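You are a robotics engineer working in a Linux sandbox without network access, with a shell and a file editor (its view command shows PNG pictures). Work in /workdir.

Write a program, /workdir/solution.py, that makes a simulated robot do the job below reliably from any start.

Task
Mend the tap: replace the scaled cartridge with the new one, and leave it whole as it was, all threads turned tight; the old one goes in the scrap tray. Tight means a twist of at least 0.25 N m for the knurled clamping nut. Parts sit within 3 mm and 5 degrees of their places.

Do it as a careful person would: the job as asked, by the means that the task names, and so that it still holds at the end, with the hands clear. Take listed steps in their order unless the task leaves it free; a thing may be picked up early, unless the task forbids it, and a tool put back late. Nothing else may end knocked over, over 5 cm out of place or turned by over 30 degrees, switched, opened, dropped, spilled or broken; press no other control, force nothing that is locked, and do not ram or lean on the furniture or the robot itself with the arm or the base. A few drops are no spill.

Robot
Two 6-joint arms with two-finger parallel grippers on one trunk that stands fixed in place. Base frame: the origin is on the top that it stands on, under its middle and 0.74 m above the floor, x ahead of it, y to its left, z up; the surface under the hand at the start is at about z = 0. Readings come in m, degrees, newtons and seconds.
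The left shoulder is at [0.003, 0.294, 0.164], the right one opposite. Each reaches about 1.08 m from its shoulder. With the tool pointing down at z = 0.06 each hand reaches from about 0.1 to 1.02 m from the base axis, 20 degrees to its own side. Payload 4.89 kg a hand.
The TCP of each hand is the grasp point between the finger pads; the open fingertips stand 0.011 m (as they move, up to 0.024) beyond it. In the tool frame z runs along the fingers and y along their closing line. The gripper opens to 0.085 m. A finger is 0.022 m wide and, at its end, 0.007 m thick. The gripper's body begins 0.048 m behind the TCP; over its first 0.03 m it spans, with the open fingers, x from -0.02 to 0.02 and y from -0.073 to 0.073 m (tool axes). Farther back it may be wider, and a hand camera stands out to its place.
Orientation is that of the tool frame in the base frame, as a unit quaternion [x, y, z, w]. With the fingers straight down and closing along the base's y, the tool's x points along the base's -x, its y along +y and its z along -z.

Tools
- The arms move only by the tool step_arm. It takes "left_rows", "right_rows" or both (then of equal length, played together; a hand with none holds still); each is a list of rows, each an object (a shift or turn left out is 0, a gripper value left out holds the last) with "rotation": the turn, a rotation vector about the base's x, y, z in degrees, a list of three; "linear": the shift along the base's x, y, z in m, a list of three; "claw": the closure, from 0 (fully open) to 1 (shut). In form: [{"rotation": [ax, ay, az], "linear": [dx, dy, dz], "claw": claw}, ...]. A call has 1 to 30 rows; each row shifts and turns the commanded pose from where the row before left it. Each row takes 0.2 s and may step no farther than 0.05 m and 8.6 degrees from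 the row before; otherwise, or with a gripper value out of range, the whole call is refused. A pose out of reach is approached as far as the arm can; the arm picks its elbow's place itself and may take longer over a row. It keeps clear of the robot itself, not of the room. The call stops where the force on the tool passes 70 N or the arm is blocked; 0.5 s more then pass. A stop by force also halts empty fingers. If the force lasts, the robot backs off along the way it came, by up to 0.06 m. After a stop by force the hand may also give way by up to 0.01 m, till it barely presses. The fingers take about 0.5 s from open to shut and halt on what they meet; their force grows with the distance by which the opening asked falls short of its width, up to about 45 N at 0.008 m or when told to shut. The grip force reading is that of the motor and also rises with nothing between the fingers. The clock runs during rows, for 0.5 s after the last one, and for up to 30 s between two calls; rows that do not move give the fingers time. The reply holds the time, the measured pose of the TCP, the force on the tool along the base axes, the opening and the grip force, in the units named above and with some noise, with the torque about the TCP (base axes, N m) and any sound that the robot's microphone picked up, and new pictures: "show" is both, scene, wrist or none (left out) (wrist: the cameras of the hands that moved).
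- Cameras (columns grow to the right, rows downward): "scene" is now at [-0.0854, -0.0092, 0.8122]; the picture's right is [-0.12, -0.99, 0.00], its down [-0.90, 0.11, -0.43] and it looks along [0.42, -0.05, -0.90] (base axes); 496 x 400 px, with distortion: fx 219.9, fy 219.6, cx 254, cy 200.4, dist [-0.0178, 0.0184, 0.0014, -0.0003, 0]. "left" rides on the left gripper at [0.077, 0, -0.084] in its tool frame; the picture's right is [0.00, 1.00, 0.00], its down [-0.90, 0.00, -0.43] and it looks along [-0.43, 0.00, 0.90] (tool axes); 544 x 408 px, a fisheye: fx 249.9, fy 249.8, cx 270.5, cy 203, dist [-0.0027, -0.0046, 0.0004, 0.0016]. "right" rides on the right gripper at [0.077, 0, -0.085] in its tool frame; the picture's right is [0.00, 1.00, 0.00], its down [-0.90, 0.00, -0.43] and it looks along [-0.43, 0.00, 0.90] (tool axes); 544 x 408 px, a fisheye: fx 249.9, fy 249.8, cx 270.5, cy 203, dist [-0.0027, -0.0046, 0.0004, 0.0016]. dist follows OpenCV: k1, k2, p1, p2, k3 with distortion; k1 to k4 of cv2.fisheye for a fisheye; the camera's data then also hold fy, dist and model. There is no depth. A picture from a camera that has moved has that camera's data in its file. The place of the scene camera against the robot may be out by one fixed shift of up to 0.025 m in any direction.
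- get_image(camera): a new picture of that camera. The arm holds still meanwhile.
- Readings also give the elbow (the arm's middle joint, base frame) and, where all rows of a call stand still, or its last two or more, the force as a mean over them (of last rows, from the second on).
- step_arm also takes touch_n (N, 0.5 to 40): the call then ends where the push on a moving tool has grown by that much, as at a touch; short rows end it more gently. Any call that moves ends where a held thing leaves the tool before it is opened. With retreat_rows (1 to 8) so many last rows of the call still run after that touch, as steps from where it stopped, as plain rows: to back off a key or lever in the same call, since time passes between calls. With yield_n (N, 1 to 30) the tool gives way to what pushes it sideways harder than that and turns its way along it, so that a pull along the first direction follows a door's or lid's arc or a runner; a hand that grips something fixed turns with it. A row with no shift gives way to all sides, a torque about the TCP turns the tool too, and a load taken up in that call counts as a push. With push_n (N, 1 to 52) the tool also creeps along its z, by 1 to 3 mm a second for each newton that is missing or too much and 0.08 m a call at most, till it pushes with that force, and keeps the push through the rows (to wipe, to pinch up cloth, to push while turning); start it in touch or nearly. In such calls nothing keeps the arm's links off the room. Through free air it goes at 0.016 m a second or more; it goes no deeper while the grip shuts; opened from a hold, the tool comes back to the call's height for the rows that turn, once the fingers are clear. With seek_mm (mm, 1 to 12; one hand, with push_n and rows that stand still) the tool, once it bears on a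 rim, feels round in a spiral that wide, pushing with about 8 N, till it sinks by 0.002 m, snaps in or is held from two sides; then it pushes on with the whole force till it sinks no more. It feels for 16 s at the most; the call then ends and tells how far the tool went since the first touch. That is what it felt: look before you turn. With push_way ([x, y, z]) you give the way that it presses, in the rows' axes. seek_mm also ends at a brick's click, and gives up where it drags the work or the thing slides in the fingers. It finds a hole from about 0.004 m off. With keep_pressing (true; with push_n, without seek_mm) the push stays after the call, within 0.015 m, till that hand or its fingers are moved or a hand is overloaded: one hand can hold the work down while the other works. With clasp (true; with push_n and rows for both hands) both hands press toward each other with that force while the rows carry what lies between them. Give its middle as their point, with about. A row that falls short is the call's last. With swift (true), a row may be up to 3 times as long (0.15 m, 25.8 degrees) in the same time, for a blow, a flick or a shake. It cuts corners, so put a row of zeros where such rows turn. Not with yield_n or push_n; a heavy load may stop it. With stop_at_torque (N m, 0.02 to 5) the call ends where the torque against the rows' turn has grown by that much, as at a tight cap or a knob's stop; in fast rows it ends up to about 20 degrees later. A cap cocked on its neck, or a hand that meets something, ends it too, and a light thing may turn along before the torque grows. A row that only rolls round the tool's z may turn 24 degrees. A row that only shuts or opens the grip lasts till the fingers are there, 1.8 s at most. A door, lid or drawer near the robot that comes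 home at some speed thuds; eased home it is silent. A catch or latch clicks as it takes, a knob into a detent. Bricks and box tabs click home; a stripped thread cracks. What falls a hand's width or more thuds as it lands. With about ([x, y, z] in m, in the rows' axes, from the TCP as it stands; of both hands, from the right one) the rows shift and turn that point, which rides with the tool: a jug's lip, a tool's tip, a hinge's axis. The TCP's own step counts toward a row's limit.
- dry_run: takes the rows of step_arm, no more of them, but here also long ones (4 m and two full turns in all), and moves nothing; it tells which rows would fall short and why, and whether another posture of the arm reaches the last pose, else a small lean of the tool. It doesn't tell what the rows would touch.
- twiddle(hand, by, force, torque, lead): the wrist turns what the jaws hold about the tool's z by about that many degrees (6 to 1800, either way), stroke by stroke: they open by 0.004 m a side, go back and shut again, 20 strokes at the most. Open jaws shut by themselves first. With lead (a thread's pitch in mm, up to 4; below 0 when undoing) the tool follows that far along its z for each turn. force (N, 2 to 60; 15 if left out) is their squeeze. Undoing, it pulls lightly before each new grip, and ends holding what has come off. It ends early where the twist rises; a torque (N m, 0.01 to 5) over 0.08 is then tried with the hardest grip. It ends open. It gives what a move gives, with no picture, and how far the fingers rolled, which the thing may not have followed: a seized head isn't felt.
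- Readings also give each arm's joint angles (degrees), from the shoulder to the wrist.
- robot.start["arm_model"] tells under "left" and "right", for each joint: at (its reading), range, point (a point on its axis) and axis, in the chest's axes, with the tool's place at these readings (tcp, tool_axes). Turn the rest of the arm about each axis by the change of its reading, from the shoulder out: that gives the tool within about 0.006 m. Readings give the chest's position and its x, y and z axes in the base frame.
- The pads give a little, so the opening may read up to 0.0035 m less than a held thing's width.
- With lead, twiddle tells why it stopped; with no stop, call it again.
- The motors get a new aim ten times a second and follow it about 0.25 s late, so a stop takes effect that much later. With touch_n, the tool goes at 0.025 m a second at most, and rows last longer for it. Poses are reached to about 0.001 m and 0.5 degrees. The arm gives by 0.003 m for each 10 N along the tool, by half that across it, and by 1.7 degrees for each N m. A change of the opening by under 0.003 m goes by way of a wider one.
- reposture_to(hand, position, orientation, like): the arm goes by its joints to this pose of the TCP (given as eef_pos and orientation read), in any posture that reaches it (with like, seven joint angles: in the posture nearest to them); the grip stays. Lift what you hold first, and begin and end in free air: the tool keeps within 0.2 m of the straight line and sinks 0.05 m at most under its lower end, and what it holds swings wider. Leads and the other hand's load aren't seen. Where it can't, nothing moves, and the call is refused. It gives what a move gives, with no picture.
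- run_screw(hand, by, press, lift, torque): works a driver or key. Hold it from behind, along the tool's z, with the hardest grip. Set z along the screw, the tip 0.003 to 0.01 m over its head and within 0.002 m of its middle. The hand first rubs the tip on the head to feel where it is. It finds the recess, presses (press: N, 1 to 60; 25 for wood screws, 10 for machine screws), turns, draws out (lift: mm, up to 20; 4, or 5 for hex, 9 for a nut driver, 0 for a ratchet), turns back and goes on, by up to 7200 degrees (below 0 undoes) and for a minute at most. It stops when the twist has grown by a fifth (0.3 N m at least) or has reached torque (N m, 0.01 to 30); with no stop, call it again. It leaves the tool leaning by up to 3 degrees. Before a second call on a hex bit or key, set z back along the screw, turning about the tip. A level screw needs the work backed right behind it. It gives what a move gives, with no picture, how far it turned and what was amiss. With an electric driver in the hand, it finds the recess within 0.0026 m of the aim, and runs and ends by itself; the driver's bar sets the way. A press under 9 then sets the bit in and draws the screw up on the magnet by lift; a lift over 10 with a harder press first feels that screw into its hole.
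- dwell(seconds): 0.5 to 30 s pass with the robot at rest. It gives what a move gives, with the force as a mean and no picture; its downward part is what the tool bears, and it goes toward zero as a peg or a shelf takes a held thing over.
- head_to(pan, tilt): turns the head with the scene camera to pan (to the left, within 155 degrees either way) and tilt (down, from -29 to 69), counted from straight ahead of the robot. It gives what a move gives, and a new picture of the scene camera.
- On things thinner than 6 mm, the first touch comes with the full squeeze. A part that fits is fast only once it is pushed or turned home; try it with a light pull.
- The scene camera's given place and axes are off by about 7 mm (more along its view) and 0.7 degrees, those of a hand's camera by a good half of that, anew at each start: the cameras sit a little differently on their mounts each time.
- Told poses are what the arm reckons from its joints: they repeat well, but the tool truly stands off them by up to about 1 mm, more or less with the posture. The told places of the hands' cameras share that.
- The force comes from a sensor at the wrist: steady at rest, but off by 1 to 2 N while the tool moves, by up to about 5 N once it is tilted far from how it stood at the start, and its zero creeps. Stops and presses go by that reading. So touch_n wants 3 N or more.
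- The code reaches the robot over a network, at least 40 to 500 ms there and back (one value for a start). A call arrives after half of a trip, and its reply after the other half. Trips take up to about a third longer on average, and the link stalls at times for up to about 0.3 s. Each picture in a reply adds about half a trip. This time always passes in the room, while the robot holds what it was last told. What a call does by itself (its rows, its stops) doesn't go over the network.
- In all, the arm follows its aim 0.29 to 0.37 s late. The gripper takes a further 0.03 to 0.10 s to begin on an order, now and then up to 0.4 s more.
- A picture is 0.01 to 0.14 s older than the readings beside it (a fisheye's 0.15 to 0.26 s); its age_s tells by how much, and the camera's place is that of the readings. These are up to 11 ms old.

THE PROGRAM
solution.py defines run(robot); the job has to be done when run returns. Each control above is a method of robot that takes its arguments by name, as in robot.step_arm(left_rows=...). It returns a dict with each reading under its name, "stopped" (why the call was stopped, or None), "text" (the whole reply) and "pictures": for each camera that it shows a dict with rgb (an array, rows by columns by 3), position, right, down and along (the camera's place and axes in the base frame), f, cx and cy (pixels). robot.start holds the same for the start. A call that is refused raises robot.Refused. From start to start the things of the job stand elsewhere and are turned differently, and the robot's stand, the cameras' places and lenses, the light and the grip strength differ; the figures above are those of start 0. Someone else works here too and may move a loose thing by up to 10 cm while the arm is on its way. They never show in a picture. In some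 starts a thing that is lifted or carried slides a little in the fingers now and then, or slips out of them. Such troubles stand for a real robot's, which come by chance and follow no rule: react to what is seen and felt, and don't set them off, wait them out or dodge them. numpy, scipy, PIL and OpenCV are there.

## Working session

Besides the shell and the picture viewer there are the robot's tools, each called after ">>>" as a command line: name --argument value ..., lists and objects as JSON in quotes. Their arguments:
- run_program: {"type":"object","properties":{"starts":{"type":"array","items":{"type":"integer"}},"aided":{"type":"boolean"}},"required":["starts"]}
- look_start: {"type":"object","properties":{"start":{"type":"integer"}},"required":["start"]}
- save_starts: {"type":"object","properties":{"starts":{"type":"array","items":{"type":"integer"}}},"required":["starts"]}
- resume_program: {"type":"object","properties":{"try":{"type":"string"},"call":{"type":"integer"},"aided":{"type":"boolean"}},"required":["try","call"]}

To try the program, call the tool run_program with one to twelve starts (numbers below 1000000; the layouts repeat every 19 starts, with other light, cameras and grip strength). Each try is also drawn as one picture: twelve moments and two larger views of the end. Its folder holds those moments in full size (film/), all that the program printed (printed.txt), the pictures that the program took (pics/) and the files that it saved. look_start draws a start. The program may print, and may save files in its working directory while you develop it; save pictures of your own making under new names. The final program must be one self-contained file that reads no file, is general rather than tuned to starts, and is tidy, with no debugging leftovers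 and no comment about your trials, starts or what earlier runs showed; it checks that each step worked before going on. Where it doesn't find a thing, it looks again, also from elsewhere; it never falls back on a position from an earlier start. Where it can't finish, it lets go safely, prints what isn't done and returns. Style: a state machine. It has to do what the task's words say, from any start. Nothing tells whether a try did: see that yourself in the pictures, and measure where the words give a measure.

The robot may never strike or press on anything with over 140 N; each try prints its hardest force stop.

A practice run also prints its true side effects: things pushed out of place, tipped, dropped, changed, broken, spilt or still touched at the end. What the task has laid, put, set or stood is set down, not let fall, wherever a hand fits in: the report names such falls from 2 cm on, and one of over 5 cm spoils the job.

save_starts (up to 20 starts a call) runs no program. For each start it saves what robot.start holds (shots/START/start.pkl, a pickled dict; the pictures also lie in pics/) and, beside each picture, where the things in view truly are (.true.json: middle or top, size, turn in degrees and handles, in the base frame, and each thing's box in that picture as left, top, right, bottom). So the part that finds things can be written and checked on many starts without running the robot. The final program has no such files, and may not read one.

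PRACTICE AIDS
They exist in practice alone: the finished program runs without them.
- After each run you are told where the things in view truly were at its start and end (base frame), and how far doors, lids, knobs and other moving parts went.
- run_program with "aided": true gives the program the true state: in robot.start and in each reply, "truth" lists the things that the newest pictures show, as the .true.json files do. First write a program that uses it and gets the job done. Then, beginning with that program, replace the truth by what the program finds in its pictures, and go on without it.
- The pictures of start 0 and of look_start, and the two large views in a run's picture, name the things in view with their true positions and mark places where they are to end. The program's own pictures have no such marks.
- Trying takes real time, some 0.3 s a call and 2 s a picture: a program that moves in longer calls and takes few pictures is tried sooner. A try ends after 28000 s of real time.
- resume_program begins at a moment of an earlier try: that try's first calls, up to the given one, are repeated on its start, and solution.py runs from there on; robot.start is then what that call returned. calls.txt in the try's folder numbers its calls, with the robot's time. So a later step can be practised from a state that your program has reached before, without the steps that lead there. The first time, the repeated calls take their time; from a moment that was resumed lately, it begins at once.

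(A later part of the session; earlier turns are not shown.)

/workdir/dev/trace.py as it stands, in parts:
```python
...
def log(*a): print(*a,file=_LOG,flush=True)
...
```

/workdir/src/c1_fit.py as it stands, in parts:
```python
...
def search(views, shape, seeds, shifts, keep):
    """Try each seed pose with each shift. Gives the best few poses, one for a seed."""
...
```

>>> run_program --starts '[0,6,14,16,109,112,115,5,7,8,9,10]' --aided true

```text
start 0: the program ran to its end; ended at 523 s after 338 calls; force stops 0; side effects: sr cartridge old was dropped, not set down; picture: runs/022_start0/film.png
truly, at the start (base frame, m): new cartridge middle [0.151, -0.012, 0.035], turned -72.0 degrees; chrome tap cover middle [0.285, -0.1, 0.094], turned -90.0 degrees; spare tap lever middle [0.322, -0.1, 0.13], turned -90.0 degrees; scrap tray top [0.389, 0.093, 0.004], turned -80.0 degrees; tap leaflet middle [0.6, 0.203, 0.133], turned -88.0 degrees; scrap tray middle [0.389, 0.093, 0.014], turned -80.0 degrees
truly, at the end (base frame, m): new cartridge middle [0.151, -0.012, 0.035], turned -72.0 degrees; knurled clamping nut middle [0.335, -0.28, 0.009], turned -70.0 degrees; chrome tap cover middle [0.424, -0.205, 0.014], turned -75.0 degrees; spare tap lever middle [0.121, -0.089, 0.02], turned 30.0 degrees; scaled cartridge middle [0.314, 0.08, 0.017], turned 20.0 degrees; scrap tray top [0.39, 0.093, 0.004], turned -79.0 degrees; scrap tray middle [0.39, 0.093, 0.014], turned -79.0 degrees; tap leaflet middle [0.6, 0.203, 0.133], turned -88.0 degrees
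Setback with the scaled cartridge (scrap): the part left the fingers
Setback with the scaled cartridge (pick): the hand cannot get at it
Setback with the scaled cartridge (pick): the hand cannot get at it
Setback with the scaled cartridge (pick): the hand cannot get at it
Setback with the scaled cartridge (pick): the hand cannot get at it
Setback with the scaled cartridge (pick): the hand cannot get at it
Setback with the scaled cartridge (pick): the hand cannot get at it
Setback with the scaled cartridge (pick): the hand cannot get at it
Setback with the scaled cartridge (pick): the hand cannot get at it
Setback with the scaled cartridge (pick): the hand cannot get at it
Not done: the scaled cartridge is not in its place; the new cartridge is not in its place; the clamping nut is not in its place; the cover is not in its place; the lever is not in its place.

start 6: the program ran to its end; ended at 724 s after 446 calls; force stops 0; side effects: none; picture: runs/022_start6/film.png
truly, at the start (base frame, m): new cartridge middle [0.138, 0.028, 0.035], turned -73.0 degrees; chrome tap cover middle [0.285, -0.1, 0.094], turned -90.0 degrees; spare tap lever middle [0.322, -0.1, 0.13], turned -90.0 degrees; scrap tray top [0.232, 0.233, 0.004], turned -94.0 degrees; tap leaflet middle [0.583, 0.032, 0.133], turned -87.0 degrees
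truly, at the end (base frame, m): new cartridge middle [0.285, -0.1, 0.093], turned 90.0 degrees; chrome tap cover middle [0.285, -0.1, 0.094], turned 62.0 degrees; spare tap lever middle [0.322, -0.1, 0.13], turned -90.0 degrees; scaled cartridge middle [0.236, 0.231, 0.039], turned -30.0 degrees; scrap tray top [0.232, 0.233, 0.004], turned -94.0 degrees; scrap tray middle [0.232, 0.233, 0.014], turned -94.0 degrees
The new cartridge is in its place.
The clamping nut is in its place.
The cover is in its place.
The lever is in its place.
The tap is mended.

start 14: the program ran to its end; ended at 605 s after 477 calls; force stops 0; side effects: none; picture: runs/022_start14/film.png
truly, at the start (base frame, m): new cartridge middle [0.141, 0.145, 0.035], turned 167.0 degrees; chrome tap cover middle [0.285, 0.0, 0.094], turned -90.0 degrees; spare tap lever middle [0.322, 0.0, 0.13], turned -90.0 degrees; scrap tray top [0.316, 0.183, 0.004], turned -93.0 degrees; tap leaflet middle [0.588, 0.289, 0.133], turned -81.0 degrees
truly, at the end (base frame, m): new cartridge middle [0.285, 0.0, 0.093], turned 89.0 degrees; chrome tap cover middle [0.285, 0.0, 0.094], turned -5.0 degrees; spare tap lever middle [0.322, 0.0, 0.13], turned -90.0 degrees; scaled cartridge middle [0.316, 0.18, 0.039], turned -45.0 degrees; scrap tray top [0.316, 0.183, 0.004], turned -93.0 degrees; scrap tray middle [0.316, 0.183, 0.014], turned -93.0 degrees; tap leaflet middle [0.588, 0.289, 0.133], turned -81.0 degrees
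Setback with the new cartridge (fit): it has turned in the fingers
The new cartridge is in its place.
The clamping nut is in its place.
The cover is in its place.
The lever is in its place.
The tap is mended.

start 16: the program ran to its end; ended at 579 s after 466 calls; force stops 0; side effects: none; picture: runs/022_start16/film.png
truly, at the start (base frame, m): new cartridge middle [0.161, 0.095, 0.035], turned 140.0 degrees; chrome tap cover middle [0.235, -0.05, 0.094], turned -90.0 degrees; spare tap lever middle [0.272, -0.05, 0.13], turned -90.0 degrees; scrap tray top [0.214, 0.278, 0.004], turned -55.0 degrees; tap leaflet middle [0.603, 0.153, 0.133], turned -79.0 degrees; scrap tray middle [0.214, 0.278, 0.014], turned -55.0 degrees
truly, at the end (base frame, m): new cartridge middle [0.235, -0.05, 0.093], turned -90.0 degrees; chrome tap cover middle [0.235, -0.05, 0.094], turned -45.0 degrees; spare tap lever middle [0.272, -0.05, 0.13], turned -90.0 degrees; scaled cartridge middle [0.214, 0.27, 0.039], turned -60.0 degrees; scrap tray top [0.214, 0.278, 0.004], turned -55.0 degrees; scrap tray middle [0.214, 0.278, 0.014], turned -55.0 degrees
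The new cartridge is in its place.
The clamping nut is in its place.
Setback with the cover (pick): it is no longer where it was seen
The cover is in its place.
The lever is in its place.
The tap is mended.

start 109: the program ran to its end; ended at 562 s after 447 calls; force stops 0; side effects: none; picture: runs/022_start109/film.png
truly, at the start (base frame, m): new cartridge middle [0.141, 0.145, 0.035], turned 167.0 degrees; chrome tap cover middle [0.285, 0.0, 0.094], turned -90.0 degrees; spare tap lever middle [0.322, 0.0, 0.13], turned -90.0 degrees; scrap tray top [0.316, 0.183, 0.004], turned -93.0 degrees; tap leaflet middle [0.588, 0.289, 0.133], turned -81.0 degrees
truly, at the end (base frame, m): new cartridge middle [0.285, 0.0, 0.093], turned -90.0 degrees; chrome tap cover middle [0.285, 0.0, 0.094], turned 89.0 degrees; spare tap lever middle [0.322, 0.0, 0.13], turned -90.0 degrees; scaled cartridge middle [0.32, 0.181, 0.039], turned -45.0 degrees; scrap tray top [0.316, 0.183, 0.004], turned -93.0 degrees; scrap tray middle [0.316, 0.183, 0.014], turned -93.0 degrees; tap leaflet middle [0.588, 0.289, 0.133], turned -81.0 degrees
The new cartridge is in its place.
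The clamping nut is in its place.
The cover is in its place.
The lever is in its place.
The tap is mended.

start 112: the program ran to its end; ended at 578 s after 463 calls; force stops 0; side effects: none; picture: runs/022_start112/film.png
truly, at the start (base frame, m): new cartridge middle [0.104, 0.088, 0.035], turned -52.0 degrees; chrome tap cover middle [0.235, 0.0, 0.094], turned -90.0 degrees; spare tap lever middle [0.272, 0.0, 0.13], turned -90.0 degrees; scrap tray top [0.264, 0.318, 0.004], turned -95.0 degrees; tap leaflet middle [0.534, 0.135, 0.133], turned -79.0 degrees
truly, at the end (base frame, m): chrome tap cover middle [0.235, 0.0, 0.094], turned -7.0 degrees; spare tap lever middle [0.272, 0.0, 0.13], turned -90.0 degrees; scaled cartridge middle [0.264, 0.315, 0.039], turned -30.0 degrees; scrap tray top [0.264, 0.319, 0.004], turned -95.0 degrees; scrap tray middle [0.264, 0.319, 0.014], turned -95.0 degrees
The new cartridge is in its place.
The clamping nut is in its place.
The cover is in its place.
The lever is in its place.
The tap is mended.

start 115: the program ran to its end; ended at 779 s after 550 calls; force stops 0; side effects: none; picture: runs/022_start115/film.png
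truly, at the start (base frame, m): new cartridge middle [0.38, -0.181, 0.035], turned -72.0 degrees; chrome tap cover middle [0.285, -0.1, 0.094], turned -90.0 degrees; spare tap lever middle [0.322, -0.1, 0.13], turned -90.0 degrees; scrap tray top [0.31, 0.197, 0.004], turned -97.0 degrees; tap leaflet middle [0.597, 0.043, 0.133], turned -106.0 degrees
truly, at the end (base frame, m): new cartridge middle [0.285, -0.1, 0.093], turned 90.0 degrees; chrome tap cover middle [0.285, -0.1, 0.094], turned -134.0 degrees; spare tap lever middle [0.322, -0.1, 0.13], turned -90.0 degrees; scaled cartridge middle [0.31, 0.191, 0.039], turned -30.0 degrees; scrap tray top [0.311, 0.197, 0.004], turned -97.0 degrees; scrap tray middle [0.311, 0.197, 0.014], turned -97.0 degrees
The new cartridge is in its place.
The clamping nut is in its place.
Setback with the cover (fit): the part left the fingers
The cover is in its place.
The lever is in its place.
The tap is mended.

start 5: the program ran to its end; ended at 554 s after 435 calls; force stops 0; side effects: none; picture: runs/022_start5/film.png
truly, at the start (base frame, m): new cartridge middle [0.343, 0.006, 0.035], turned -42.0 degrees; chrome tap cover middle [0.235, -0.1, 0.094], turned -90.0 degrees; spare tap lever middle [0.272, -0.1, 0.13], turned -90.0 degrees; scrap tray top [0.226, 0.182, 0.004], turned -66.0 degrees; tap leaflet middle [0.548, 0.152, 0.133], turned -89.0 degrees
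truly, at the end (base frame, m): new cartridge middle [0.235, -0.1, 0.093], turned 90.0 degrees; chrome tap cover middle [0.235, -0.1, 0.094], turned 84.0 degrees; spare tap lever middle [0.272, -0.1, 0.13], turned -90.0 degrees; scaled cartridge middle [0.224, 0.175, 0.039], turned -30.0 degrees; scrap tray top [0.226, 0.182, 0.004], turned -66.0 degrees; scrap tray middle [0.226, 0.182, 0.014], turned -66.0 degrees; tap leaflet middle [0.548, 0.152, 0.133], turned -89.0 degrees
The new cartridge is in its place.
The clamping nut is in its place.
The cover is in its place.
The lever is in its place.
The tap is mended.

start 7: the program ran to its end; ended at 564 s after 440 calls; force stops 0; side effects: none; picture: runs/022_start7/film.png
truly, at the start (base frame, m): new cartridge middle [0.25, 0.028, 0.035], turned 131.0 degrees; chrome tap cover middle [0.285, -0.1, 0.094], turned -90.0 degrees; spare tap lever middle [0.322, -0.1, 0.13], turned -90.0 degrees; scrap tray top [0.381, 0.222, 0.004], turned -86.0 degrees; tap leaflet middle [0.626, 0.247, 0.133], turned -108.0 degrees; scrap tray middle [0.381, 0.222, 0.014], turned -86.0 degrees
truly, at the end (base frame, m): new cartridge middle [0.285, -0.1, 0.093], turned -90.0 degrees; chrome tap cover middle [0.285, -0.1, 0.094], turned 63.0 degrees; spare tap lever middle [0.322, -0.1, 0.13], turned -90.0 degrees; scaled cartridge middle [0.38, 0.215, 0.039], turned -31.0 degrees; scrap tray top [0.381, 0.222, 0.004], turned -86.0 degrees; scrap tray middle [0.381, 0.222, 0.014], turned -86.0 degrees; tap leaflet middle [0.626, 0.247, 0.133], turned -108.0 degrees
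The new cartridge is in its place.
The clamping nut is in its place.
The cover is in its place.
The lever is in its place.
The tap is mended.

start 8: the program ran to its end; ended at 740 s after 591 calls; force stops 0; side effects: none; picture: runs/022_start8/film.png
truly, at the start (base frame, m): new cartridge middle [0.172, -0.057, 0.035], turned -116.0 degrees; chrome tap cover middle [0.285, -0.1, 0.094], turned -90.0 degrees; spare tap lever middle [0.322, -0.1, 0.13], turned -90.0 degrees; scrap tray top [0.233, 0.115, 0.004], turned -27.0 degrees; tap leaflet middle [0.591, 0.166, 0.133], turned -83.0 degrees
truly, at the end (base frame, m): new cartridge middle [0.285, -0.1, 0.093], turned 89.0 degrees; chrome tap cover middle [0.285, -0.1, 0.094], turned 122.0 degrees; spare tap lever middle [0.322, -0.1, 0.13], turned -90.0 degrees; scaled cartridge middle [0.235, 0.111, 0.039], turned -30.0 degrees; scrap tray top [0.233, 0.115, 0.004], turned -27.0 degrees; scrap tray middle [0.233, 0.115, 0.014], turned -27.0 degrees
The new cartridge is in its place.
The clamping nut is in its place.
Setback with the cover (inspect): it does not sit fast
Setback with the cover (press_home): it does not snap on
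Setback with the cover (fit): the part left the fingers
The cover is in its place.
The lever is in its place.
The tap is mended.

start 9: the program ran to its end; ended at 667 s after 444 calls; force stops 0; side effects: none; picture: runs/022_start9/film.png
truly, at the start (base frame, m): new cartridge middle [0.209, 0.061, 0.035], turned 177.0 degrees; chrome tap cover middle [0.285, -0.1, 0.094], turned -90.0 degrees; spare tap lever middle [0.322, -0.1, 0.13], turned -90.0 degrees; scrap tray top [0.369, 0.223, 0.004], turned -96.0 degrees; tap leaflet middle [0.591, 0.129, 0.133], turned -90.0 degrees; scrap tray middle [0.369, 0.223, 0.014], turned -96.0 degrees
truly, at the end (base frame, m): new cartridge middle [0.285, -0.1, 0.093], turned -90.0 degrees; chrome tap cover middle [0.285, -0.1, 0.094], turned 62.0 degrees; spare tap lever middle [0.322, -0.1, 0.13], turned -90.0 degrees; scaled cartridge middle [0.37, 0.216, 0.039], turned -30.0 degrees; scrap tray top [0.369, 0.223, 0.004], turned -96.0 degrees; scrap tray middle [0.369, 0.223, 0.014], turned -96.0 degrees; tap leaflet middle [0.591, 0.129, 0.133], turned -90.0 degrees
The new cartridge is in its place.
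The clamping nut is in its place.
The cover is in its place.
The lever is in its place.
The tap is mended.

start 10: the program ran to its end; ended at 562 s after 441 calls; force stops 0; side effects: none; picture: runs/022_start10/film.png
truly, at the start (base frame, m): new cartridge middle [0.398, 0.037, 0.035], turned -80.0 degrees; chrome tap cover middle [0.285, -0.1, 0.094], turned -90.0 degrees; spare tap lever middle [0.322, -0.1, 0.13], turned -90.0 degrees; scrap tray top [0.304, 0.174, 0.004], turned -80.0 degrees; tap leaflet middle [0.644, 0.09, 0.133], turned -100.0 degrees; scrap tray middle [0.304, 0.174, 0.014], turned -80.0 degrees
truly, at the end (base frame, m): new cartridge middle [0.285, -0.101, 0.093], turned 90.0 degrees; chrome tap cover middle [0.285, -0.1, 0.094], turned 68.0 degrees; spare tap lever middle [0.322, -0.1, 0.13], turned -90.0 degrees; scaled cartridge middle [0.305, 0.17, 0.039], turned -30.0 degrees; scrap tray top [0.304, 0.174, 0.004], turned -80.0 degrees; scrap tray middle [0.304, 0.174, 0.014], turned -80.0 degrees
The new cartridge is in its place.
The clamping nut is in its place.
The cover is in its place.
The lever is in its place.
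The tap is mended.
```

```bash
cd /workdir; grep -n "^SCRAP" runs/022_start0/log.txt | head -2; awk '/^SCRAP/{f=1} f' runs/022_start0/log.txt | cut -c1-260 | head -30
```

```text
96:SCRAP scaled cartridge t315.6 p[ 284.3 -100.   186.4] r-125 s0 f[ 0.1  0.1 -0.4] mz-0.01 w10.1  cpu14
SCRAP scaled cartridge t315.6 p[ 284.3 -100.   186.4] r-125 s0 f[ 0.1  0.1 -0.4] mz-0.01 w10.1  cpu14
  !! Dropped('the part left the fingers') t319.2 p[362.8  50.6 189.7] r-98 s0 f[ 0.7 -0.2  0.9] mz0.01 w0.0 stopped in row 11
RECOVER scaled cartridge t319.2 p[362.8  50.6 189.7] r-98 s0 f[ 0.7 -0.2  0.9] mz0.01 w0.0 stopped in row 11 cpu15
FIND scaled cartridge t323.0 p[362.7  50.4 210.8] r-98 s0 f[ 0.5 -0.1  0.5] mz0.01 w26.5  cpu15
    find_tray True [390.  90.   0.] y102.0 l0.0
    blots [(310, 80)]
    blots [(310, 80)]
    recognise pics[42, 43, 44] [325.8  48.2  17.2] y84.8 l89.7 ['0.17 [312.5  82.9  18.6] y-77.9 l94.7', '0.38 [325.8  48.2  17.2] y84.8 l89.7'] true ([0.314, 0.08, 0.017], 20.0, 90)
PICK scaled cartridge t364.7 p[266.8 105.6 114.8] r-85 s0 f[ 0.1 -0.3  0.4] mz0.01 w85.0  cpu19
  !! Setback('the hand cannot get at it') t364.7 p[266.8 105.6 114.8] r-85 s0 f[ 0.1 -0.3  0.4] mz0.01 w85.0 
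    seen pic44 []
RECOVER scaled cartridge t364.7 p[266.8 105.6 114.8] r-85 s0 f[ 0.1 -0.3  0.4] mz0.01 w85.0  cpu19
FIND scaled cartridge t370.2 p[266.3 104.9 210.1] r-85 s0 f[-0.4  0.1  0.6] mz-0.02 w85.0  cpu19
    blots [(360, 480), (315, 75), (515, 5), (500, 80), (345, -49)]
    recognise pics[45, 46, 47] [325.6  48.   17.2] y84.0 l89.4 ['0.37 [325.6  48.   17.2] y84.0 l89.4', '0.37 [325.6  48.   17.2] y83.8 l89.5'] true ([0.314, 0.08, 0.017], 20.0, 90)
PICK scaled cartridge t383.3 p[350.7  23.3 114.6] r85 s0 f[0.5 0.1 0.6] mz0.01 w85.0  cpu22
  !! Setback('the hand cannot get at it') t383.3 p[350.7  23.3 114.6] r85 s0 f[0.5 0.1 0.6] mz0.01 w85.0 
    seen pic47 []
RECOVER scaled cartridge t383.3 p[350.7  23.3 114.6] r85 s0 f[0.5 0.1 0.6] mz0.01 w85.0  cpu22
FIND scaled cartridge t389.3 p[350.3  22.7 210.3] r85 s0 f[ 0.2 -0.3  1. ] mz0.0 w85.0  cpu22
    blots [(315, 75), (70, -4), (30, 55), (505, 80), (150, -334)]
    recognise pics[48, 49, 50] [325.8  48.1  17. ] y84.4 l89.3 ['0.21 [312.8  83.4  19.9] y-55.2 l96.6', '0.39 [325.8  48.1  17. ] y84.4 l89.3'] true ([0.314, 0.08, 0.017], 20.0, 90)
PICK scaled cartridge t401.9 p[305.3 110.5 114.8] r-124 s0 f[0.  0.6 0.8] mz0.01 w85.0  cpu24
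  !! Setback('the hand cannot get at it') t401.9 p[305.3 110.5 114.8] r-124 s0 f[0.  0.6 0.8] mz0.01 w85.0 
    seen pic50 []
RECOVER scaled cartridge t401.9 p[305.3 110.5 114.8] r-124 s0 f[0.  0.6 0.8] mz0.01 w85.0  cpu24
FIND scaled cartridge t407.7 p[304.9 110.2 210.4] r-124 s0 f[0.5 0.7 0.4] mz-0.01 w85.0  cpu24
    blots [(490, -84), (315, 70), (520, 0), (415, -374), (65, -4)]
    recognise pics[51, 52, 53] [325.6  47.8  17.2] y84.9 l89.6 ['0.37 [325.6  47.8  17.2] y84.9 l89.6', '0.37 [325.6  47.8  17.2] y84.9 l89.6'] true ([0.314, 0.08, 0.017], 20.0, 90)
PICK scaled cartridge t420.4 p[364.5  86.3 115.4] r162 s0 f[-0.1  0.1  0.4] mz0.01 w85.0  cpu28
```

```bash
cd /workdir && awk '/^FIT cover/{f=1} f' runs/022_start8/log.txt | cut -c1-230 | head -120
```

```text
FIT cover t452.3 p[ 340.3 -280.9   46.2] r-131 s0 f[-0.2 -0.8 -1.1] mz0.0 w56.4  cpu23
    settle None t459.4 p[ 284.5 -100.2  161. ] r-5 s0 f[-0.5 -1.  -0.2] mz-0.01 w56.4 
    check_hold True pic64 [-0.2  0.  18.5] ['0.45 [ 283.9 -100.4  142.6] y29.3 l0.2', '0.47 [ 284.3 -100.2  142.4] y29.3 l0.6'] true [0.3 0.5 4.1] tilt 0
    feel True t464.6 p[ 284.6 -100.3  104.4] r-5 s0 f[ 0.6 -0.3 -0.9] mz0.01 w56.4 stopped in row 17
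    feel True t466.5 p[ 285.4 -100.    98.1] r-6 s0 f[-0.2  0.1  0.3] mz0.02 w56.4 heard: snap stopped in row 6 
    lower None proud -0.6 at [ 0.8  0.4 79.6] y29.6 l0.1
PRESS_HOME cover t466.5 p[ 285.4 -100.    98.1] r-6 s0 f[-0.2  0.1  0.3] mz0.02 w56.4 heard: snap stopped in row 6  cpu24
    bear None t467.9 p[ 285.3 -100.2   98.1] r-5 s0 f[ 2.2 -1.5  5. ] mz0.02 w56.4 heard: pop
    bear None t469.2 p[ 285.2 -100.2   98.2] r-6 s0 f[ 2.3 -0.9  2.2] mz0.01 w56.4 
    bear None t470.6 p[ 284.6 -100.3   99.1] r-6 s0 f[ 2.6 -0.8  0.3] mz-0.01 w56.4 
    bear None t471.9 p[ 285.2 -100.2   98. ] r-6 s0 f[2.2 0.7 1.7] mz0.0 w56.4 heard: snap
    bear None t473.3 p[ 285.2 -100.2   98. ] r-6 s0 f[ 2.3 -0.7  4.4] mz0.0 w56.4 
    let_go t473.3 p[ 285.2 -100.2   98. ] r-6 s0 f[ 2.3 -0.7  4.4] mz0.0 w56.4 
INSPECT cover t476.8 p[ 284.  -100.3  146.4] r-6 s0 f[ 0.  -0.4 -0.9] mz0.0 w72.8  cpu24
  !! Setback('it does not sit fast') t486.9 p[ 329.5 -121.2  189.6] r126 s0 f[-0.4 -0.7  0. ] mz-0.01 w85.3 
    seen pic67 ['0.43 [ 284.7 -100.3   79.5] y-4.4 l0.5']
RECOVER cover t486.9 p[ 329.5 -121.2  189.6] r126 s0 f[-0.4 -0.7  0. ] mz-0.01 w85.3  cpu24
PICK cover t488.7 p[ 329.9 -121.4  210. ] r126 s0 f[-0.5 -0.2  0.7] mz0.01 w85.3  cpu24
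    feel False t495.4 p[ 285.7 -100.6  100.2] r130 s0 f[-0.1 -0.5  0. ] mz0.02 w72.4 
    close_on True t497.6 p[285.  -99.9 100.4] r130 s0 f[0.1 1.5 0.2] mz0.0 w56.8 heard: snap
    take_up [-0.1  0.  20.9]
    note_hold pic69 0.41 [-0.1  0.1 -0.2] true [0.  0.1 6.4] tilt 0
    seen pic69 ['0.41 [ 285.  -100.    79.5] y-179.7 l0.0']
LIFT cover t498.6 p[285.  -99.9 100.4] r130 s0 f[0.2 1.9 0.4] mz0.01 w56.8  cpu25
    feel False t499.9 p[ 284.8 -100.4  110.5] r130 s0 f[-0.4 -0.4 -1. ] mz-0.02 w56.8 heard: pop
SET_ASIDE cover t501.8 p[ 284.8 -100.4  166.4] r130 s0 f[-0.6 -0.9 -0.5] mz-0.01 w56.8  cpu25
    carry [140. -95.   0.] y150.0 l0.0 t505.4 p[140.1 -95.9  35.4] r97 s0 f[-0.9 -0.6 -0.8] mz0.02 w56.8 
    check_hold True pic70 [-0.1  0.  20.9] ['0.44 [140.2 -95.9  15.4] y149.9 l0.1', '0.29 [131.4 -90.8   8.5] y149.9 l13.6'] true [-0.1  0.3  5.8] tilt 0
    feel False t508.0 p[140.4 -95.7  26.1] r97 s0 f[-0.4 -0.3 -0.7] mz0.01 w56.8 
    feel True t509.9 p[140.2 -95.7  20.3] r97 s0 f[-0.5  0.1  0.3] mz0.02 w56.8 stopped in row 6 
    let_go t509.9 p[140.2 -95.7  20.3] r97 s0 f[-0.5  0.1  0.3] mz0.02 w56.8 stopped in row 6 
FIND cover t513.1 p[139.8 -96.1  70.2] r97 s0 f[-0.2 -0.7 -0.4] mz-0.03 w72.8  cpu25
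    blots [(140, -94), (35, 35), (275, -189), (40, -34), (95, -339)]
    recognise pics[71, 72, 73] [139.9 -95.7   0. ] y-3.0 l0.0 ['0.29 [131.4 -90.8   8.5] y149.9 l13.6', '0.47 [139.9 -95.7   0. ] y-3.0 l0.0'] true ([0.14, -0.096, 0.014], -21.0, 0)
PICK cover t522.5 p[ 90.2 -97.  115.5] r-58 s0 f[-0.2 -0.3 -0.3] mz0.0 w84.7  cpu26
    feel False t529.6 p[139.8 -95.4  21.7] r-56 s0 f[-0.2 -0.1 -0.1] mz0.01 w72.8 
    close_on True t531.5 p[139.8 -95.4  21.7] r-56 s1 f[-0.5 -0.3  0.2] mz0.0 w56.4 
    take_up [ 0.1  0.  21.7]
    note_hold pic75 0.44 [ 0.1  0.2 -0.6] true [-0.2 -0.5  7.7] tilt 0
    seen pic75 ['0.46 [139.6 -96.    0. ] y-2.5 l0.0']
LIFT cover t532.5 p[139.8 -95.4  21.7] r-56 s1 f[-0.6 -0.2 -0.4] mz0.0 w56.4  cpu26
    feel False t533.8 p[139.9 -95.7  31.9] r-56 s1 f[ 0.1 -0.4 -0.8] mz0.01 w56.4 
FIT cover t535.0 p[139.7 -95.7  46.9] r-56 s0 f[-0.4 -0.4 -0.7] mz-0.01 w56.4  cpu26
    settle None t540.1 p[ 285.2 -100.5  161.9] r-5 s1 f[-0.4 -0.7 -0.9] mz0.0 w56.4 
    check_hold True pic76 [ 0.1  0.  21.7] ['0.46 [ 285.2 -100.3  139.6] y30.0 l0.2', '0.39 [289.3 -97.8 140.1] y30.0 l19.6'] true [-0.   0.5  7.8] tilt 1
    feel True t545.6 p[ 285.1 -100.5   98.7] r-5 s0 f[ 0.2 -0.3  1.2] mz0.01 w56.4 stopped in row 17
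    lower None proud -3.2 at [ 0.2 -0.2 77. ] y30.3 l0.2
PRESS_HOME cover t545.6 p[ 285.1 -100.5   98.7] r-5 s0 f[ 0.2 -0.3  1.2] mz0.01 w56.4 stopped in row 17 cpu27
    bear None t547.0 p[ 285.1 -100.5   98.7] r-5 s0 f[-2.7 -2.2 14. ] mz-0.02 w56.4 
    bear None t548.3 p[ 285.1 -100.5   98.7] r-5 s0 f[-0.4 -0.4  3.5] mz-0.02 w56.4 
    bear None t549.7 p[ 285.  -100.4   99.6] r-5 s0 f[-0.2  0.  -1.1] mz-0.01 w56.4 
    bear None t551.2 p[ 285.2 -100.4   98.6] r-5 s0 f[-1.  -1.1  3.3] mz-0.01 w56.4 
  !! Setback('it does not snap on') t551.2 p[ 285.2 -100.4   98.6] r-5 s0 f[-1.  -1.1  3.3] mz-0.01 w56.4 
RECOVER cover t551.2 p[ 285.2 -100.4   98.6] r-5 s0 f[-1.  -1.1  3.3] mz-0.01 w56.4  cpu27
LIFT cover t551.2 p[ 285.2 -100.4   98.6] r-5 s0 f[-1.  -1.1  3.3] mz-0.01 w56.4  cpu27
    feel False t552.3 p[ 285.1 -100.3  107.1] r-5 s0 f[-0.3 -0.4  0.1] mz0.0 w56.4 
SET_ASIDE cover t554.3 p[ 285.  -100.6  167. ] r-5 s0 f[-0.9 -0.3 -0.6] mz0.0 w56.4  cpu27
    carry [ 340. -280.    0.] y0.0 l0.0 t558.3 p[ 340.2 -279.6   37.2] r-2 s0 f[ 0.5 -0.1 -0.2] mz0.02 w56.4 
    check_hold True pic77 [ 0.1 -0.  16.1] ['0.42 [ 339.9 -279.6   20.3] y-0.1 l0.4', '0.32 [ 353.7 -279.6    8.4] y-0.2 l13.5'] true [-0.1 -0.4  2. ] tilt 1
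    feel False t561.1 p[ 339.8 -279.7   21.6] r-2 s0 f[ 0.  -0.8 -0.6] mz0.03 w56.4 
    feel True t562.4 p[ 339.8 -279.6   20.1] r-2 s0 f[ 0.3 -0.5  1.2] mz0.0 w56.4 stopped in row 3 
    let_go t562.4 p[ 339.8 -279.6   20.1] r-2 s0 f[ 0.3 -0.5  1.2] mz0.0 w56.4 stopped in row 3 
FIND cover t565.9 p[ 339.6 -279.1   69.6] r-2 s0 f[-0.4  0.4 -0.5] mz-0.02 w72.1  cpu27
    blots [(340, -279), (135, -379), (280, -189), (-14, -184), (410, -659)]
    recognise pics[78, 79, 80] [ 339.6 -280.9    0. ] y-2.7 l0.0 ['0.32 [ 353.7 -279.6    8.4] y-0.2 l13.5', '0.45 [ 339.6 -280.9    0. ] y-2.7 l0.0'] true ([0.34, -0.281, 0.014], -19.0, 0)
PICK cover t576.4 p[ 332.1 -329.4  114.8] r91 s0 f[-0.5 -0.4  0.3] mz0.02 w85.3  cpu28
    feel False t583.5 p[ 339.9 -281.3   21.5] r86 s0 f[-0.2 -0.6 -0.1] mz-0.01 w72.1 
    close_on True t586.3 p[ 339.9 -281.3   21.6] r86 s0 f[-0.8  0.2  0.6] mz0.01 w56.4 
    take_up [-0.3  0.  21.6]
    note_hold pic82 0.48 [-0.3  0.2 -0.1] true [-0.3 -0.1  7.6] tilt 0
    seen pic82 ['0.50 [ 340.1 -281.4    0. ] y79.1 l0.0']
LIFT cover t587.2 p[ 339.9 -281.3   21.6] r86 s0 f[-0.8 -0.1  0.3] mz0.0 w56.4  cpu28
    feel False t588.5 p[ 340.  -281.3   31.5] r86 s0 f[-0.3 -0.8 -1. ] mz-0.01 w56.4 
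FIT cover t589.7 p[ 339.7 -281.4   46.3] r86 s0 f[-0.3 -0.6 -0.8] mz-0.01 w56.4  cpu28
  !! Dropped('the part left the fingers') t593.0 p[ 316.4 -203.9  189.7] r46 s0 f[-0.1 -0.2 -0.6] mz0.0 w47.3 heard: thud stopped in row 13
RECOVER cover t593.0 p[ 316.4 -203.9  189.7] r46 s0 f[-0.1 -0.2 -0.6] mz0.0 w47.3 heard: thud stopped in row 13 cpu29
FIND cover t596.1 p[ 316.2 -204.5  210.5] r47 s0 f[-0.2 -0.2 -0.3] mz0.01 w72.4  cpu29
    find_tray True [235. 110.   0.] y150.0 l0.0
    blots [(305, -259)]
    blots [(305, -259), (265, 95)]
    recognise pics[88, 89, 90] [ 302.5 -262.9    0. ] y16.1 l0.0 ['0.50 [ 340.1 -281.4    0. ] y79.1 l0.0', '0.43 [ 302.5 -262.9    0. ] y16.1 l0.0'] true ([0.303, -0.263, 0.014], -23.0, 0)
PICK cover t626.9 p[ 325.  -213.8  115. ] r-128 s1 f[-0.3 -0.5 -0.6] mz0.01 w85.3  cpu31
    feel False t633.6 p[ 302.8 -262.    22.1] r-124 s0 f[-0.5  0.   0. ] mz0.0 w72.4 
    close_on True t635.5 p[ 302.7 -262.    22. ] r-124 s0 f[-0.4  0.3  0.2] mz0.01 w56.8 
    take_up [-0.5  0.  22. ]
    note_hold pic92 0.51 [-0.2 -0.1  0.2] true [-0.3 -0.6  7. ] tilt 0
    seen pic92 ['0.51 [ 302.7 -262.1    0. ] y-125.8 l0.0']
LIFT cover t636.5 p[ 302.7 -262.    22. ] r-124 s0 f[ 0.  -0.1  0.2] mz0.0 w56.8  cpu31
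    feel False t637.8 p[ 302.7 -262.    31.7] r-124 s0 f[-0.2  0.  -0.7] mz-0.01 w56.8 
FIT cover t638.9 p[ 303.  -262.3   46.9] r-124 s0 f[-1.  -0.7 -1.2] mz-0.01 w56.8  cpu31
    settle None t646.7 p[ 284.3 -100.9  161.4] r-5 s0 f[-0.7 -0.5 -0.3] mz0.0 w56.4 
    check_hold True pic93 [-0.5  0.  22. ] ['0.45 [ 284.5 -100.9  138.8] y29.8 l0.4', '0.34 [293.9 -95.6 133.9] y29.8 l10.3'] true [-1.1  0.3  7.4] tilt 0
    feel True t652.0 p[ 284.8 -100.3  101.5] r-5 s0 f[-0.5 -0.2  0.3] mz0.04 w56.4 heard: snap stopped in row 17
    lower None proud -0.7 at [ 0.4  0.1 79.5] y30.2 l0.4
PRESS_HOME cover t652.0 p[ 284.8 -100.3  101.5] r-5 s0 f[-0.5 -0.2  0.3] mz0.04 w56.4 heard: snap stopped in row 17 cpu31
    bear None t653.3 p[ 284.9 -100.3  101.4] r-5 s0 f[-1.5  4.3  4.3] mz0.12 w56.4 
    bear None t654.7 p[ 284.9 -100.3  101.4] r-5 s0 f[-0.1 -1.   2.8] mz0.01 w56.4 
    bear None t656.0 p[ 284.9 -100.3  101.4] r-5 s0 f[ 0.1  5.  -2.5] mz-0.01 w56.4 
    bear None t657.4 p[ 284.9 -100.3  101.4] r-5 s0 f[-0.8 -2.4  6.3] mz0.02 w56.4 
    bear None t658.8 p[ 284.9 -100.3  101.4] r-5 s0 f[-0.8 -1.6  5.5] mz0.05 w56.4 
    let_go t658.8 p[ 284.9 -100.3  101.4] r-5 s0 f[-0.8 -1.6  5.5] mz0.05 w56.4 
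INSPECT cover t662.3 p[ 284.  -100.9  149.9] r-5 s0 f[-0.5 -0.8 -0.7] mz0.0 w72.4  cpu31
    seen pic96 ['0.43 [ 284.9 -100.5   79.3] y-4.6 l1.4']
FIND lever t672.3 p[ 330.3 -121.6  190.5] r126 s0 f[-0.2 -0.4 -0.1] mz0.01 w85.3  cpu31
    blots [(430, -204), (530, -49), (685, -49), (355, -64), (615, -49)]
    recognise pics[97, 98, 99] [ 425.4 -205.7    0. ] y-14.4 l0.0 ['0.43 [ 284.9 -100.5   79.3] y-4.6 l1.4', '0.53 [ 425.4 -205.7    0. ] y-14.4 l0.0'] true ([0.461, -0.215, 0.02], -105.0, 0)
PICK lever t682.3 p[ 439.8 -157.9  114.6] r-125 s0 f[ 0.3 -1.1 -0.2] mz0.01 w85.3  cpu32
    feel False t691.4 p[ 461.3 -214.7   29.5] r-25 s0 f[-0.3 -0.7 -0.5] mz0.01 w35.4 
    close_on True t693.5 p[ 461.3 -214.7   29.5] r-24 s0 f[ 0.1 -0.6  0.6] mz0.0 w19.7 
    take_up [37.2  0.  29.4]
    note_hold pic101 0.42 [-0.4  0.2  0.1] true [0.5 0.6 9.5] tilt 0
    seen pic101 ['0.50 [ 425.4 -205.4    0. ] y-14.5 l0.0']
LIFT lever t694.4 p[ 461.3 -214.7   29.5] r-24 s0 f[-0.2 -1.   0.7] mz-0.01 w19.7  cpu33
    feel False t695.8 p[ 461.2 -214.8   39.6] r-24 s0 f[ 0.3 -0.7 -1.6] mz0.0 w19.7 
FIT lever t696.9 p[ 461.4 -214.9   54.8] r-24 s0 f[-0.3 -0.4 -2.2] mz0.0 w19.7  cpu33
    settle None t701.3 p[ 322.1 -100.7  169.8] r-32 s0 f[ 0.  -1.3 -1.6] mz0.01 w19.7 
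    check_hold True pic102 [37.2  0.  29.4] ['0.40 [ 284.4 -100.5  140.5] y-0.2 l0.1', '0.42 [ 284.8 -100.5  140.2] y-0.2 l0.4'] true [ 0.9 -0.2  9.6] tilt 0
    feel True t705.1 p[ 322.  -100.5  140. ] r-32 s0 f[ 0.5  0.4 -2.6] mz0.01 w19.7 heard: snap stopped in row 10
    lower None proud 0.1 at [  0.   -0.1 110.6] y0.1 l0.1
PRESS_HOME lever t705.1 p[ 322.  -100.5  140. ] r-32 s0 f[ 0.5  0.4 -2.6] mz0.01 w19.7 heard: snap stopped in row 10 cpu33
```

```bash
cd /workdir && awk '/^PICK new/{f=1} f' runs/022_start14/log.txt | cut -c1-260 | head -45
```

```text
PICK new cartridge t272.7 p[110.1 183.5 114.9] r-124 s0 f[ 0.  -0.3  0.2] mz0.01 w85.2  cpu17
    feel False t281.1 p[140.4 145.1  75.9] r-81 s0 f[0.  0.6 1. ] mz0.0 w26.4 
    close_on True t283.1 p[140.4 145.1  75.8] r-81 s0 f[-0.3  0.3  1.1] mz0.02 w10.0 
    take_up [-0.3  0.  75.8]
    note_hold pic45 0.51 [-0.3 -0.  -0.8] true [-0.5  1.1 40.8] tilt 0
    seen pic45 ['0.50 [140.4 145.1   0. ] y-103.4 l0.0']
LIFT new cartridge t284.1 p[140.4 145.1  75.8] r-81 s0 f[-0.1  0.3  1. ] mz0.01 w10.0  cpu17
    feel False t285.4 p[140.4 145.   85.9] r-81 s0 f[-0.2 -0.1 -0.3] mz-0.01 w10.0 
FIT new cartridge t286.6 p[140.7 145.  100.8] r-81 s0 f[-0.7 -0.2 -0.2] mz0.0 w10.0  cpu17
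    settle None t294.6 p[285.1  -0.4 180.6] r45 s0 f[-0.5  0.  -0.2] mz0.01 w10.0 
    check_hold False pic46 [ 5.4 -0.  85. ] ['0.21 [284.6  -0.1  87.3] y0.1 l0.2', '0.41 [284.6  -5.9  94.8] y0.1 l10.7'] true [-0.4 -0.  44.6] tilt 0
  !! Setback('it has turned in the fingers') t295.6 p[285.1  -0.4 180.6] r45 s0 f[-0.4  0.3 -0.3] mz0.01 w10.0 
RECOVER new cartridge t295.6 p[285.1  -0.4 180.6] r45 s0 f[-0.4  0.3 -0.3] mz0.01 w10.0  cpu18
LIFT new cartridge t295.6 p[285.1  -0.4 180.6] r45 s0 f[-0.4  0.3 -0.3] mz0.01 w10.0  cpu18
    feel False t297.0 p[283.9  -0.5 190.8] r45 s0 f[-0.4  0.1 -0.7] mz0.0 w10.0 
SET_ASIDE new cartridge t298.0 p[284.2  -1.3 199.1] r45 s0 f[ 0.1  0.1 -0.7] mz-0.02 w10.0  cpu18
    carry [ 115. -115.    0.] y-45.0 l0.0 t302.0 p[ 107.  -123.5  100.1] r-11 s11 f[-0.4 -0.1  0.9] mz-0.01 w10.0 
    check_hold False pic47 [-1.6 -0.  79.2] ['0.34 [ 114.7 -116.3   14.5] y-44.9 l0.4', '0.53 [ 118.8 -112.1   21.7] y-44.9 l12.9'] true [-0.3  0.7 45.8] tilt 11
    carry [ 115. -115.    0.] y-45.0 l0.0 t304.8 p[ 116.3 -113.7   94. ] r-9 s2 f[-0.2  0.  -0.1] mz0.01 w10.0 
    check_hold True pic48 [-1.6 -0.  79.2] ['0.50 [ 114.8 -114.6   13.9] y-44.9 l0.1', '0.50 [ 114.6 -114.8   14.9] y-44.9 l0.1'] true [ 0.  -0.1 45.1] tilt 2
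    feel False t307.4 p[ 116.  -113.7   83.9] r-9 s2 f[-0.2 -0.2  0.7] mz0.0 w10.0 
    feel True t309.0 p[ 116.3 -113.5   80.8] r-9 s2 f[ 0.1 -0.1  1.5] mz0.01 w10.0 stopped in row 5 
    let_go t309.0 p[ 116.3 -113.5   80.8] r-9 s2 f[ 0.1 -0.1  1.5] mz0.01 w10.0 stopped in row 5 
FIND new cartridge t312.1 p[ 117.5 -112.3  131.5] r-9 s2 f[-0.3 -0.4  0.2] mz0.0 w26.0  cpu19
    blots [(115, -114), (50, -29), (35, 30), (115, -364), (135, -454)]
    recognise pics[49, 50, 51] [ 114.2 -115.6    0. ] y136.2 l0.0 ['0.50 [ 114.6 -114.8   14.9] y-44.9 l0.1', '0.50 [ 114.2 -115.6    0. ] y136.2 l0.0'] true ([0.114, -0.115, 0.035], -135.0, 0)
PICK new cartridge t321.4 p[156.1 -86.7 115. ] r163 s0 f[-0.5 -0.1  0.1] mz0.01 w85.2  cpu20
    feel False t330.1 p[ 114.2 -115.2   75.6] r81 s0 f[-0.7 -0.2  0.7] mz0.01 w26.0 
    close_on True t332.3 p[ 114.2 -115.2   75.6] r81 s0 f[-0.6 -0.3  0.8] mz0.01 w10.0 
    take_up [-0.1  0.  75.6]
    note_hold pic53 0.48 [ 0.4  0.1 -0.3] true [-0.5 -0.1 40.6] tilt 0
    seen pic53 ['0.49 [ 114.3 -116.1    0. ] y134.9 l0.0']
LIFT new cartridge t333.3 p[ 114.2 -115.2   75.6] r81 s0 f[-0.7 -0.2  0.8] mz0.0 w10.0  cpu20
    feel False t334.6 p[ 114.2 -115.6   85.6] r82 s0 f[-0.1  0.  -0.7] mz0.0 w10.0 
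FIT new cartridge t335.8 p[ 114.1 -115.6  100.6] r82 s0 f[ 0.  -0.3 -0.6] mz-0.02 w10.0  cpu20
    settle None t343.8 p[284.7  -0.6 180.1] r-46 s0 f[-0.6 -0.1  0. ] mz0.01 w10.0 
    check_hold True pic54 [-0.1  0.  75.6] ['0.40 [284.7  -0.4 103.5] y-0.3 l0.1', '0.25 [274.6  -0.3 100.3] y-0.3 l4.5'] true [-0.5  0.5 40.1] tilt 0
    feel True t348.6 p[285.   -0.4 133.2] r-46 s0 f[-0.5  0.7  1.5] mz0.0 w10.0 stopped in row 14
    lower None proud -0.4 at [-0.1  0.2 57.6] y-0.4 l0.1
PRESS_HOME new cartridge t348.6 p[285.   -0.4 133.2] r-46 s0 f[-0.5  0.7  1.5] mz0.0 w10.0 stopped in row 14 cpu20
    bear None t350.0 p[285.1  -0.3 133.1] r-46 s0 f[-0.9 -0.2  6.3] mz0.0 w10.0 
    bear None t351.3 p[285.1  -0.3 133.1] r-46 s0 f[-0.6  0.1  3.5] mz0.0 w10.0 
    let_go t351.3 p[285.1  -0.3 133.1] r-46 s0 f[-0.6  0.1  3.5] mz0.0 w10.0 
INSPECT new cartridge t354.5 p[285.   -0.4 182. ] r-46 s0 f[-0.4 -0.8 -0.5] mz-0.02 w26.4  cpu20
    seen pic57 ['0.41 [285.5  -0.3  57.9] y0.8 l0.7']
```

```bash
cd /workdir && cat > dev/slides.py <<'E'
import re,glob,sys,numpy as np
for f in sorted(sum([glob.glob(f'/workdir/runs/{r}_*/log.txt') for r in sys.argv[1:]],[])):
    st=''; a=None
    for l in open(f):
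        if l[0]!=' ': st=' '.join(l.split()[:2])
        m=re.search(r'(note_hold|check_hold).*true \[([^\]]*)\] tilt (\d+)',l)
        if 'take_up' in l: h0=np.array(re.search(r'\[([^\]]*)\]',l)[1].split(),float)
        if m:
            v=np.array(m[2].split(),float)
            if m[1]=='note_hold': a=v
            elif a is not None:
                h=np.array(re.search(r'\[([^\]]*)\]',l)[1].split(),float)
                if np.abs(v-a).max()>1.6 or np.abs(h-h0).max()>0.1 and st!='SET_ASIDE clamping': print(f.split('/')[3],st,'true',(v-a).round(1),'est',(h-h0).round(1),'tilt',m[3],l.split()[1:3])
E
python3 dev/slides.py 018 022; grep -B8 -m1 "^FIT cover" runs/022_start8/log.txt | cut -c1-200
```

```text
018_start0 FIT clamping true [0.7 0.3 4.4] est [0.  0.  4.8] tilt 1 ['True', 'pic55']
018_start11 SET_ASIDE cover true [ 0.1 -0.2  4.6] est [0.  0.  5.5] tilt 0 ['True', 'pic24']
018_start18 SET_ASIDE clamping true [-0.9  1.5 -1.7] est [ 0.   0.  -1.4] tilt 0 ['True', 'pic30']
018_start6 SET_ASIDE cover true [ 0.1 -0.3 -6.8] est [ 0.   0.  -5.6] tilt 1 ['True', 'pic24']
022_start0 SET_ASIDE lever true [ 0.  -0.4  0.7] est [-3.4 -0.   5.3] tilt 7 ['False', 'pic18']
022_start0 SET_ASIDE lever true [-0.3  0.1  0.4] est [-3.4 -0.   5.3] tilt 1 ['True', 'pic19']
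022_start0 SET_ASIDE clamping true [-0.5  0.6 -2.1] est [ 0.   0.  -0.5] tilt 0 ['True', 'pic31']
022_start112 FIT lever true [-0.3  0.2  1.2] est [ 0.  -0.   2.9] tilt 3 ['True', 'pic79']
022_start115 SET_ASIDE cover true [-1.8 -0.8  6.7] est [2.9 0.  3. ] tilt 95 ['True', 'pic74']
022_start115 SET_ASIDE cover true [ 0.6 -0.2  0.4] est [-1.7 -0.   1.6] tilt 0 ['True', 'pic80']
022_start14 SET_ASIDE cover true [0.5 0.1 3.1] est [ 0.  -0.   3.9] tilt 1 ['True', 'pic24']
022_start14 FIT new true [ 0.1 -1.1  3.8] est [ 5.7 -0.   9.2] tilt 0 ['False', 'pic46']
022_start14 SET_ASIDE new true [ 0.2 -0.4  5. ] est [-1.3 -0.   3.4] tilt 11 ['False', 'pic47']
022_start14 SET_ASIDE new true [ 0.5 -1.2  4.3] est [-1.3 -0.   3.4] tilt 2 ['True', 'pic48']
022_start6 FIT new true [-0.9 -1.8  0.5] est [0. 0. 0.] tilt 0 ['True', 'pic46']
022_start6 FIT lever true [-0.6  0.1  0.9] est [-0.1  0.   3.7] tilt 4 ['True', 'pic73']
022_start7 SET_ASIDE clamping true [-0.6  0.3 -2.4] est [0. 0. 0.] tilt 0 ['True', 'pic30']
022_start8 SET_ASIDE clamping true [-0.2  0.  -1.8] est [ 0.   0.  -0.9] tilt 0 ['True', 'pic30']
022_start8 SCRAP scaled true [-0.1 -0.2  9.5] est [ 0.  -0.  10.1] tilt 0 ['True', 'pic37']
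022_start8 FIT new true [-1.1 -0.2  2.3] est [0.  0.  2.7] tilt 0 ['True', 'pic46']
022_start8 FIT cover true [-0.5  0.8 -3. ] est [ 0.   0.  -2.6] tilt 0 ['True', 'pic64']
022_start8 SET_ASIDE cover true [ 0.1  0.1 -5.7] est [ 0.  -0.  -5.6] tilt 1 ['True', 'pic77']
022_start9 FIT new true [0.7 0.6 4. ] est [0.  0.  4.7] tilt 0 ['True', 'pic46']
PICK cover t439.4 p[ 363.7 -236.2  115.4] r-128 s0 f[-1.  -0.8  0.1] mz0.0 w85.3  cpu23
    feel False t446.9 p[ 339.8 -280.8   21.2] r-131 s0 f[-0.8 -0.4  0. ] mz0.0 w72.1 
    close_on True t448.9 p[ 340.8 -280.8   21.1] r-131 s0 f[-0.4 -0.2  0. ] mz0.01 w56.4 
    take_up [-0.2  0.  21.1]
    note_hold pic63 0.51 [-0.8  0.1  0. ] true [ 0.8 -0.3  7.1] tilt 0
    seen pic63 ['0.52 [ 340.  -280.2    0. ] y-142.6 l0.0']
LIFT cover t449.8 p[ 340.8 -280.8   21.1] r-131 s0 f[-0.7 -0.5  0.4] mz0.0 w56.4  cpu23
    feel False t451.1 p[ 340.5 -280.6   30.6] r-131 s0 f[-0.6 -0.1 -1.2] mz0.0 w56.4 
FIT cover t452.3 p[ 340.3 -280.9   46.2] r-131 s0 f[-0.2 -0.8 -1.1] mz0.0 w56.4  cpu23
```

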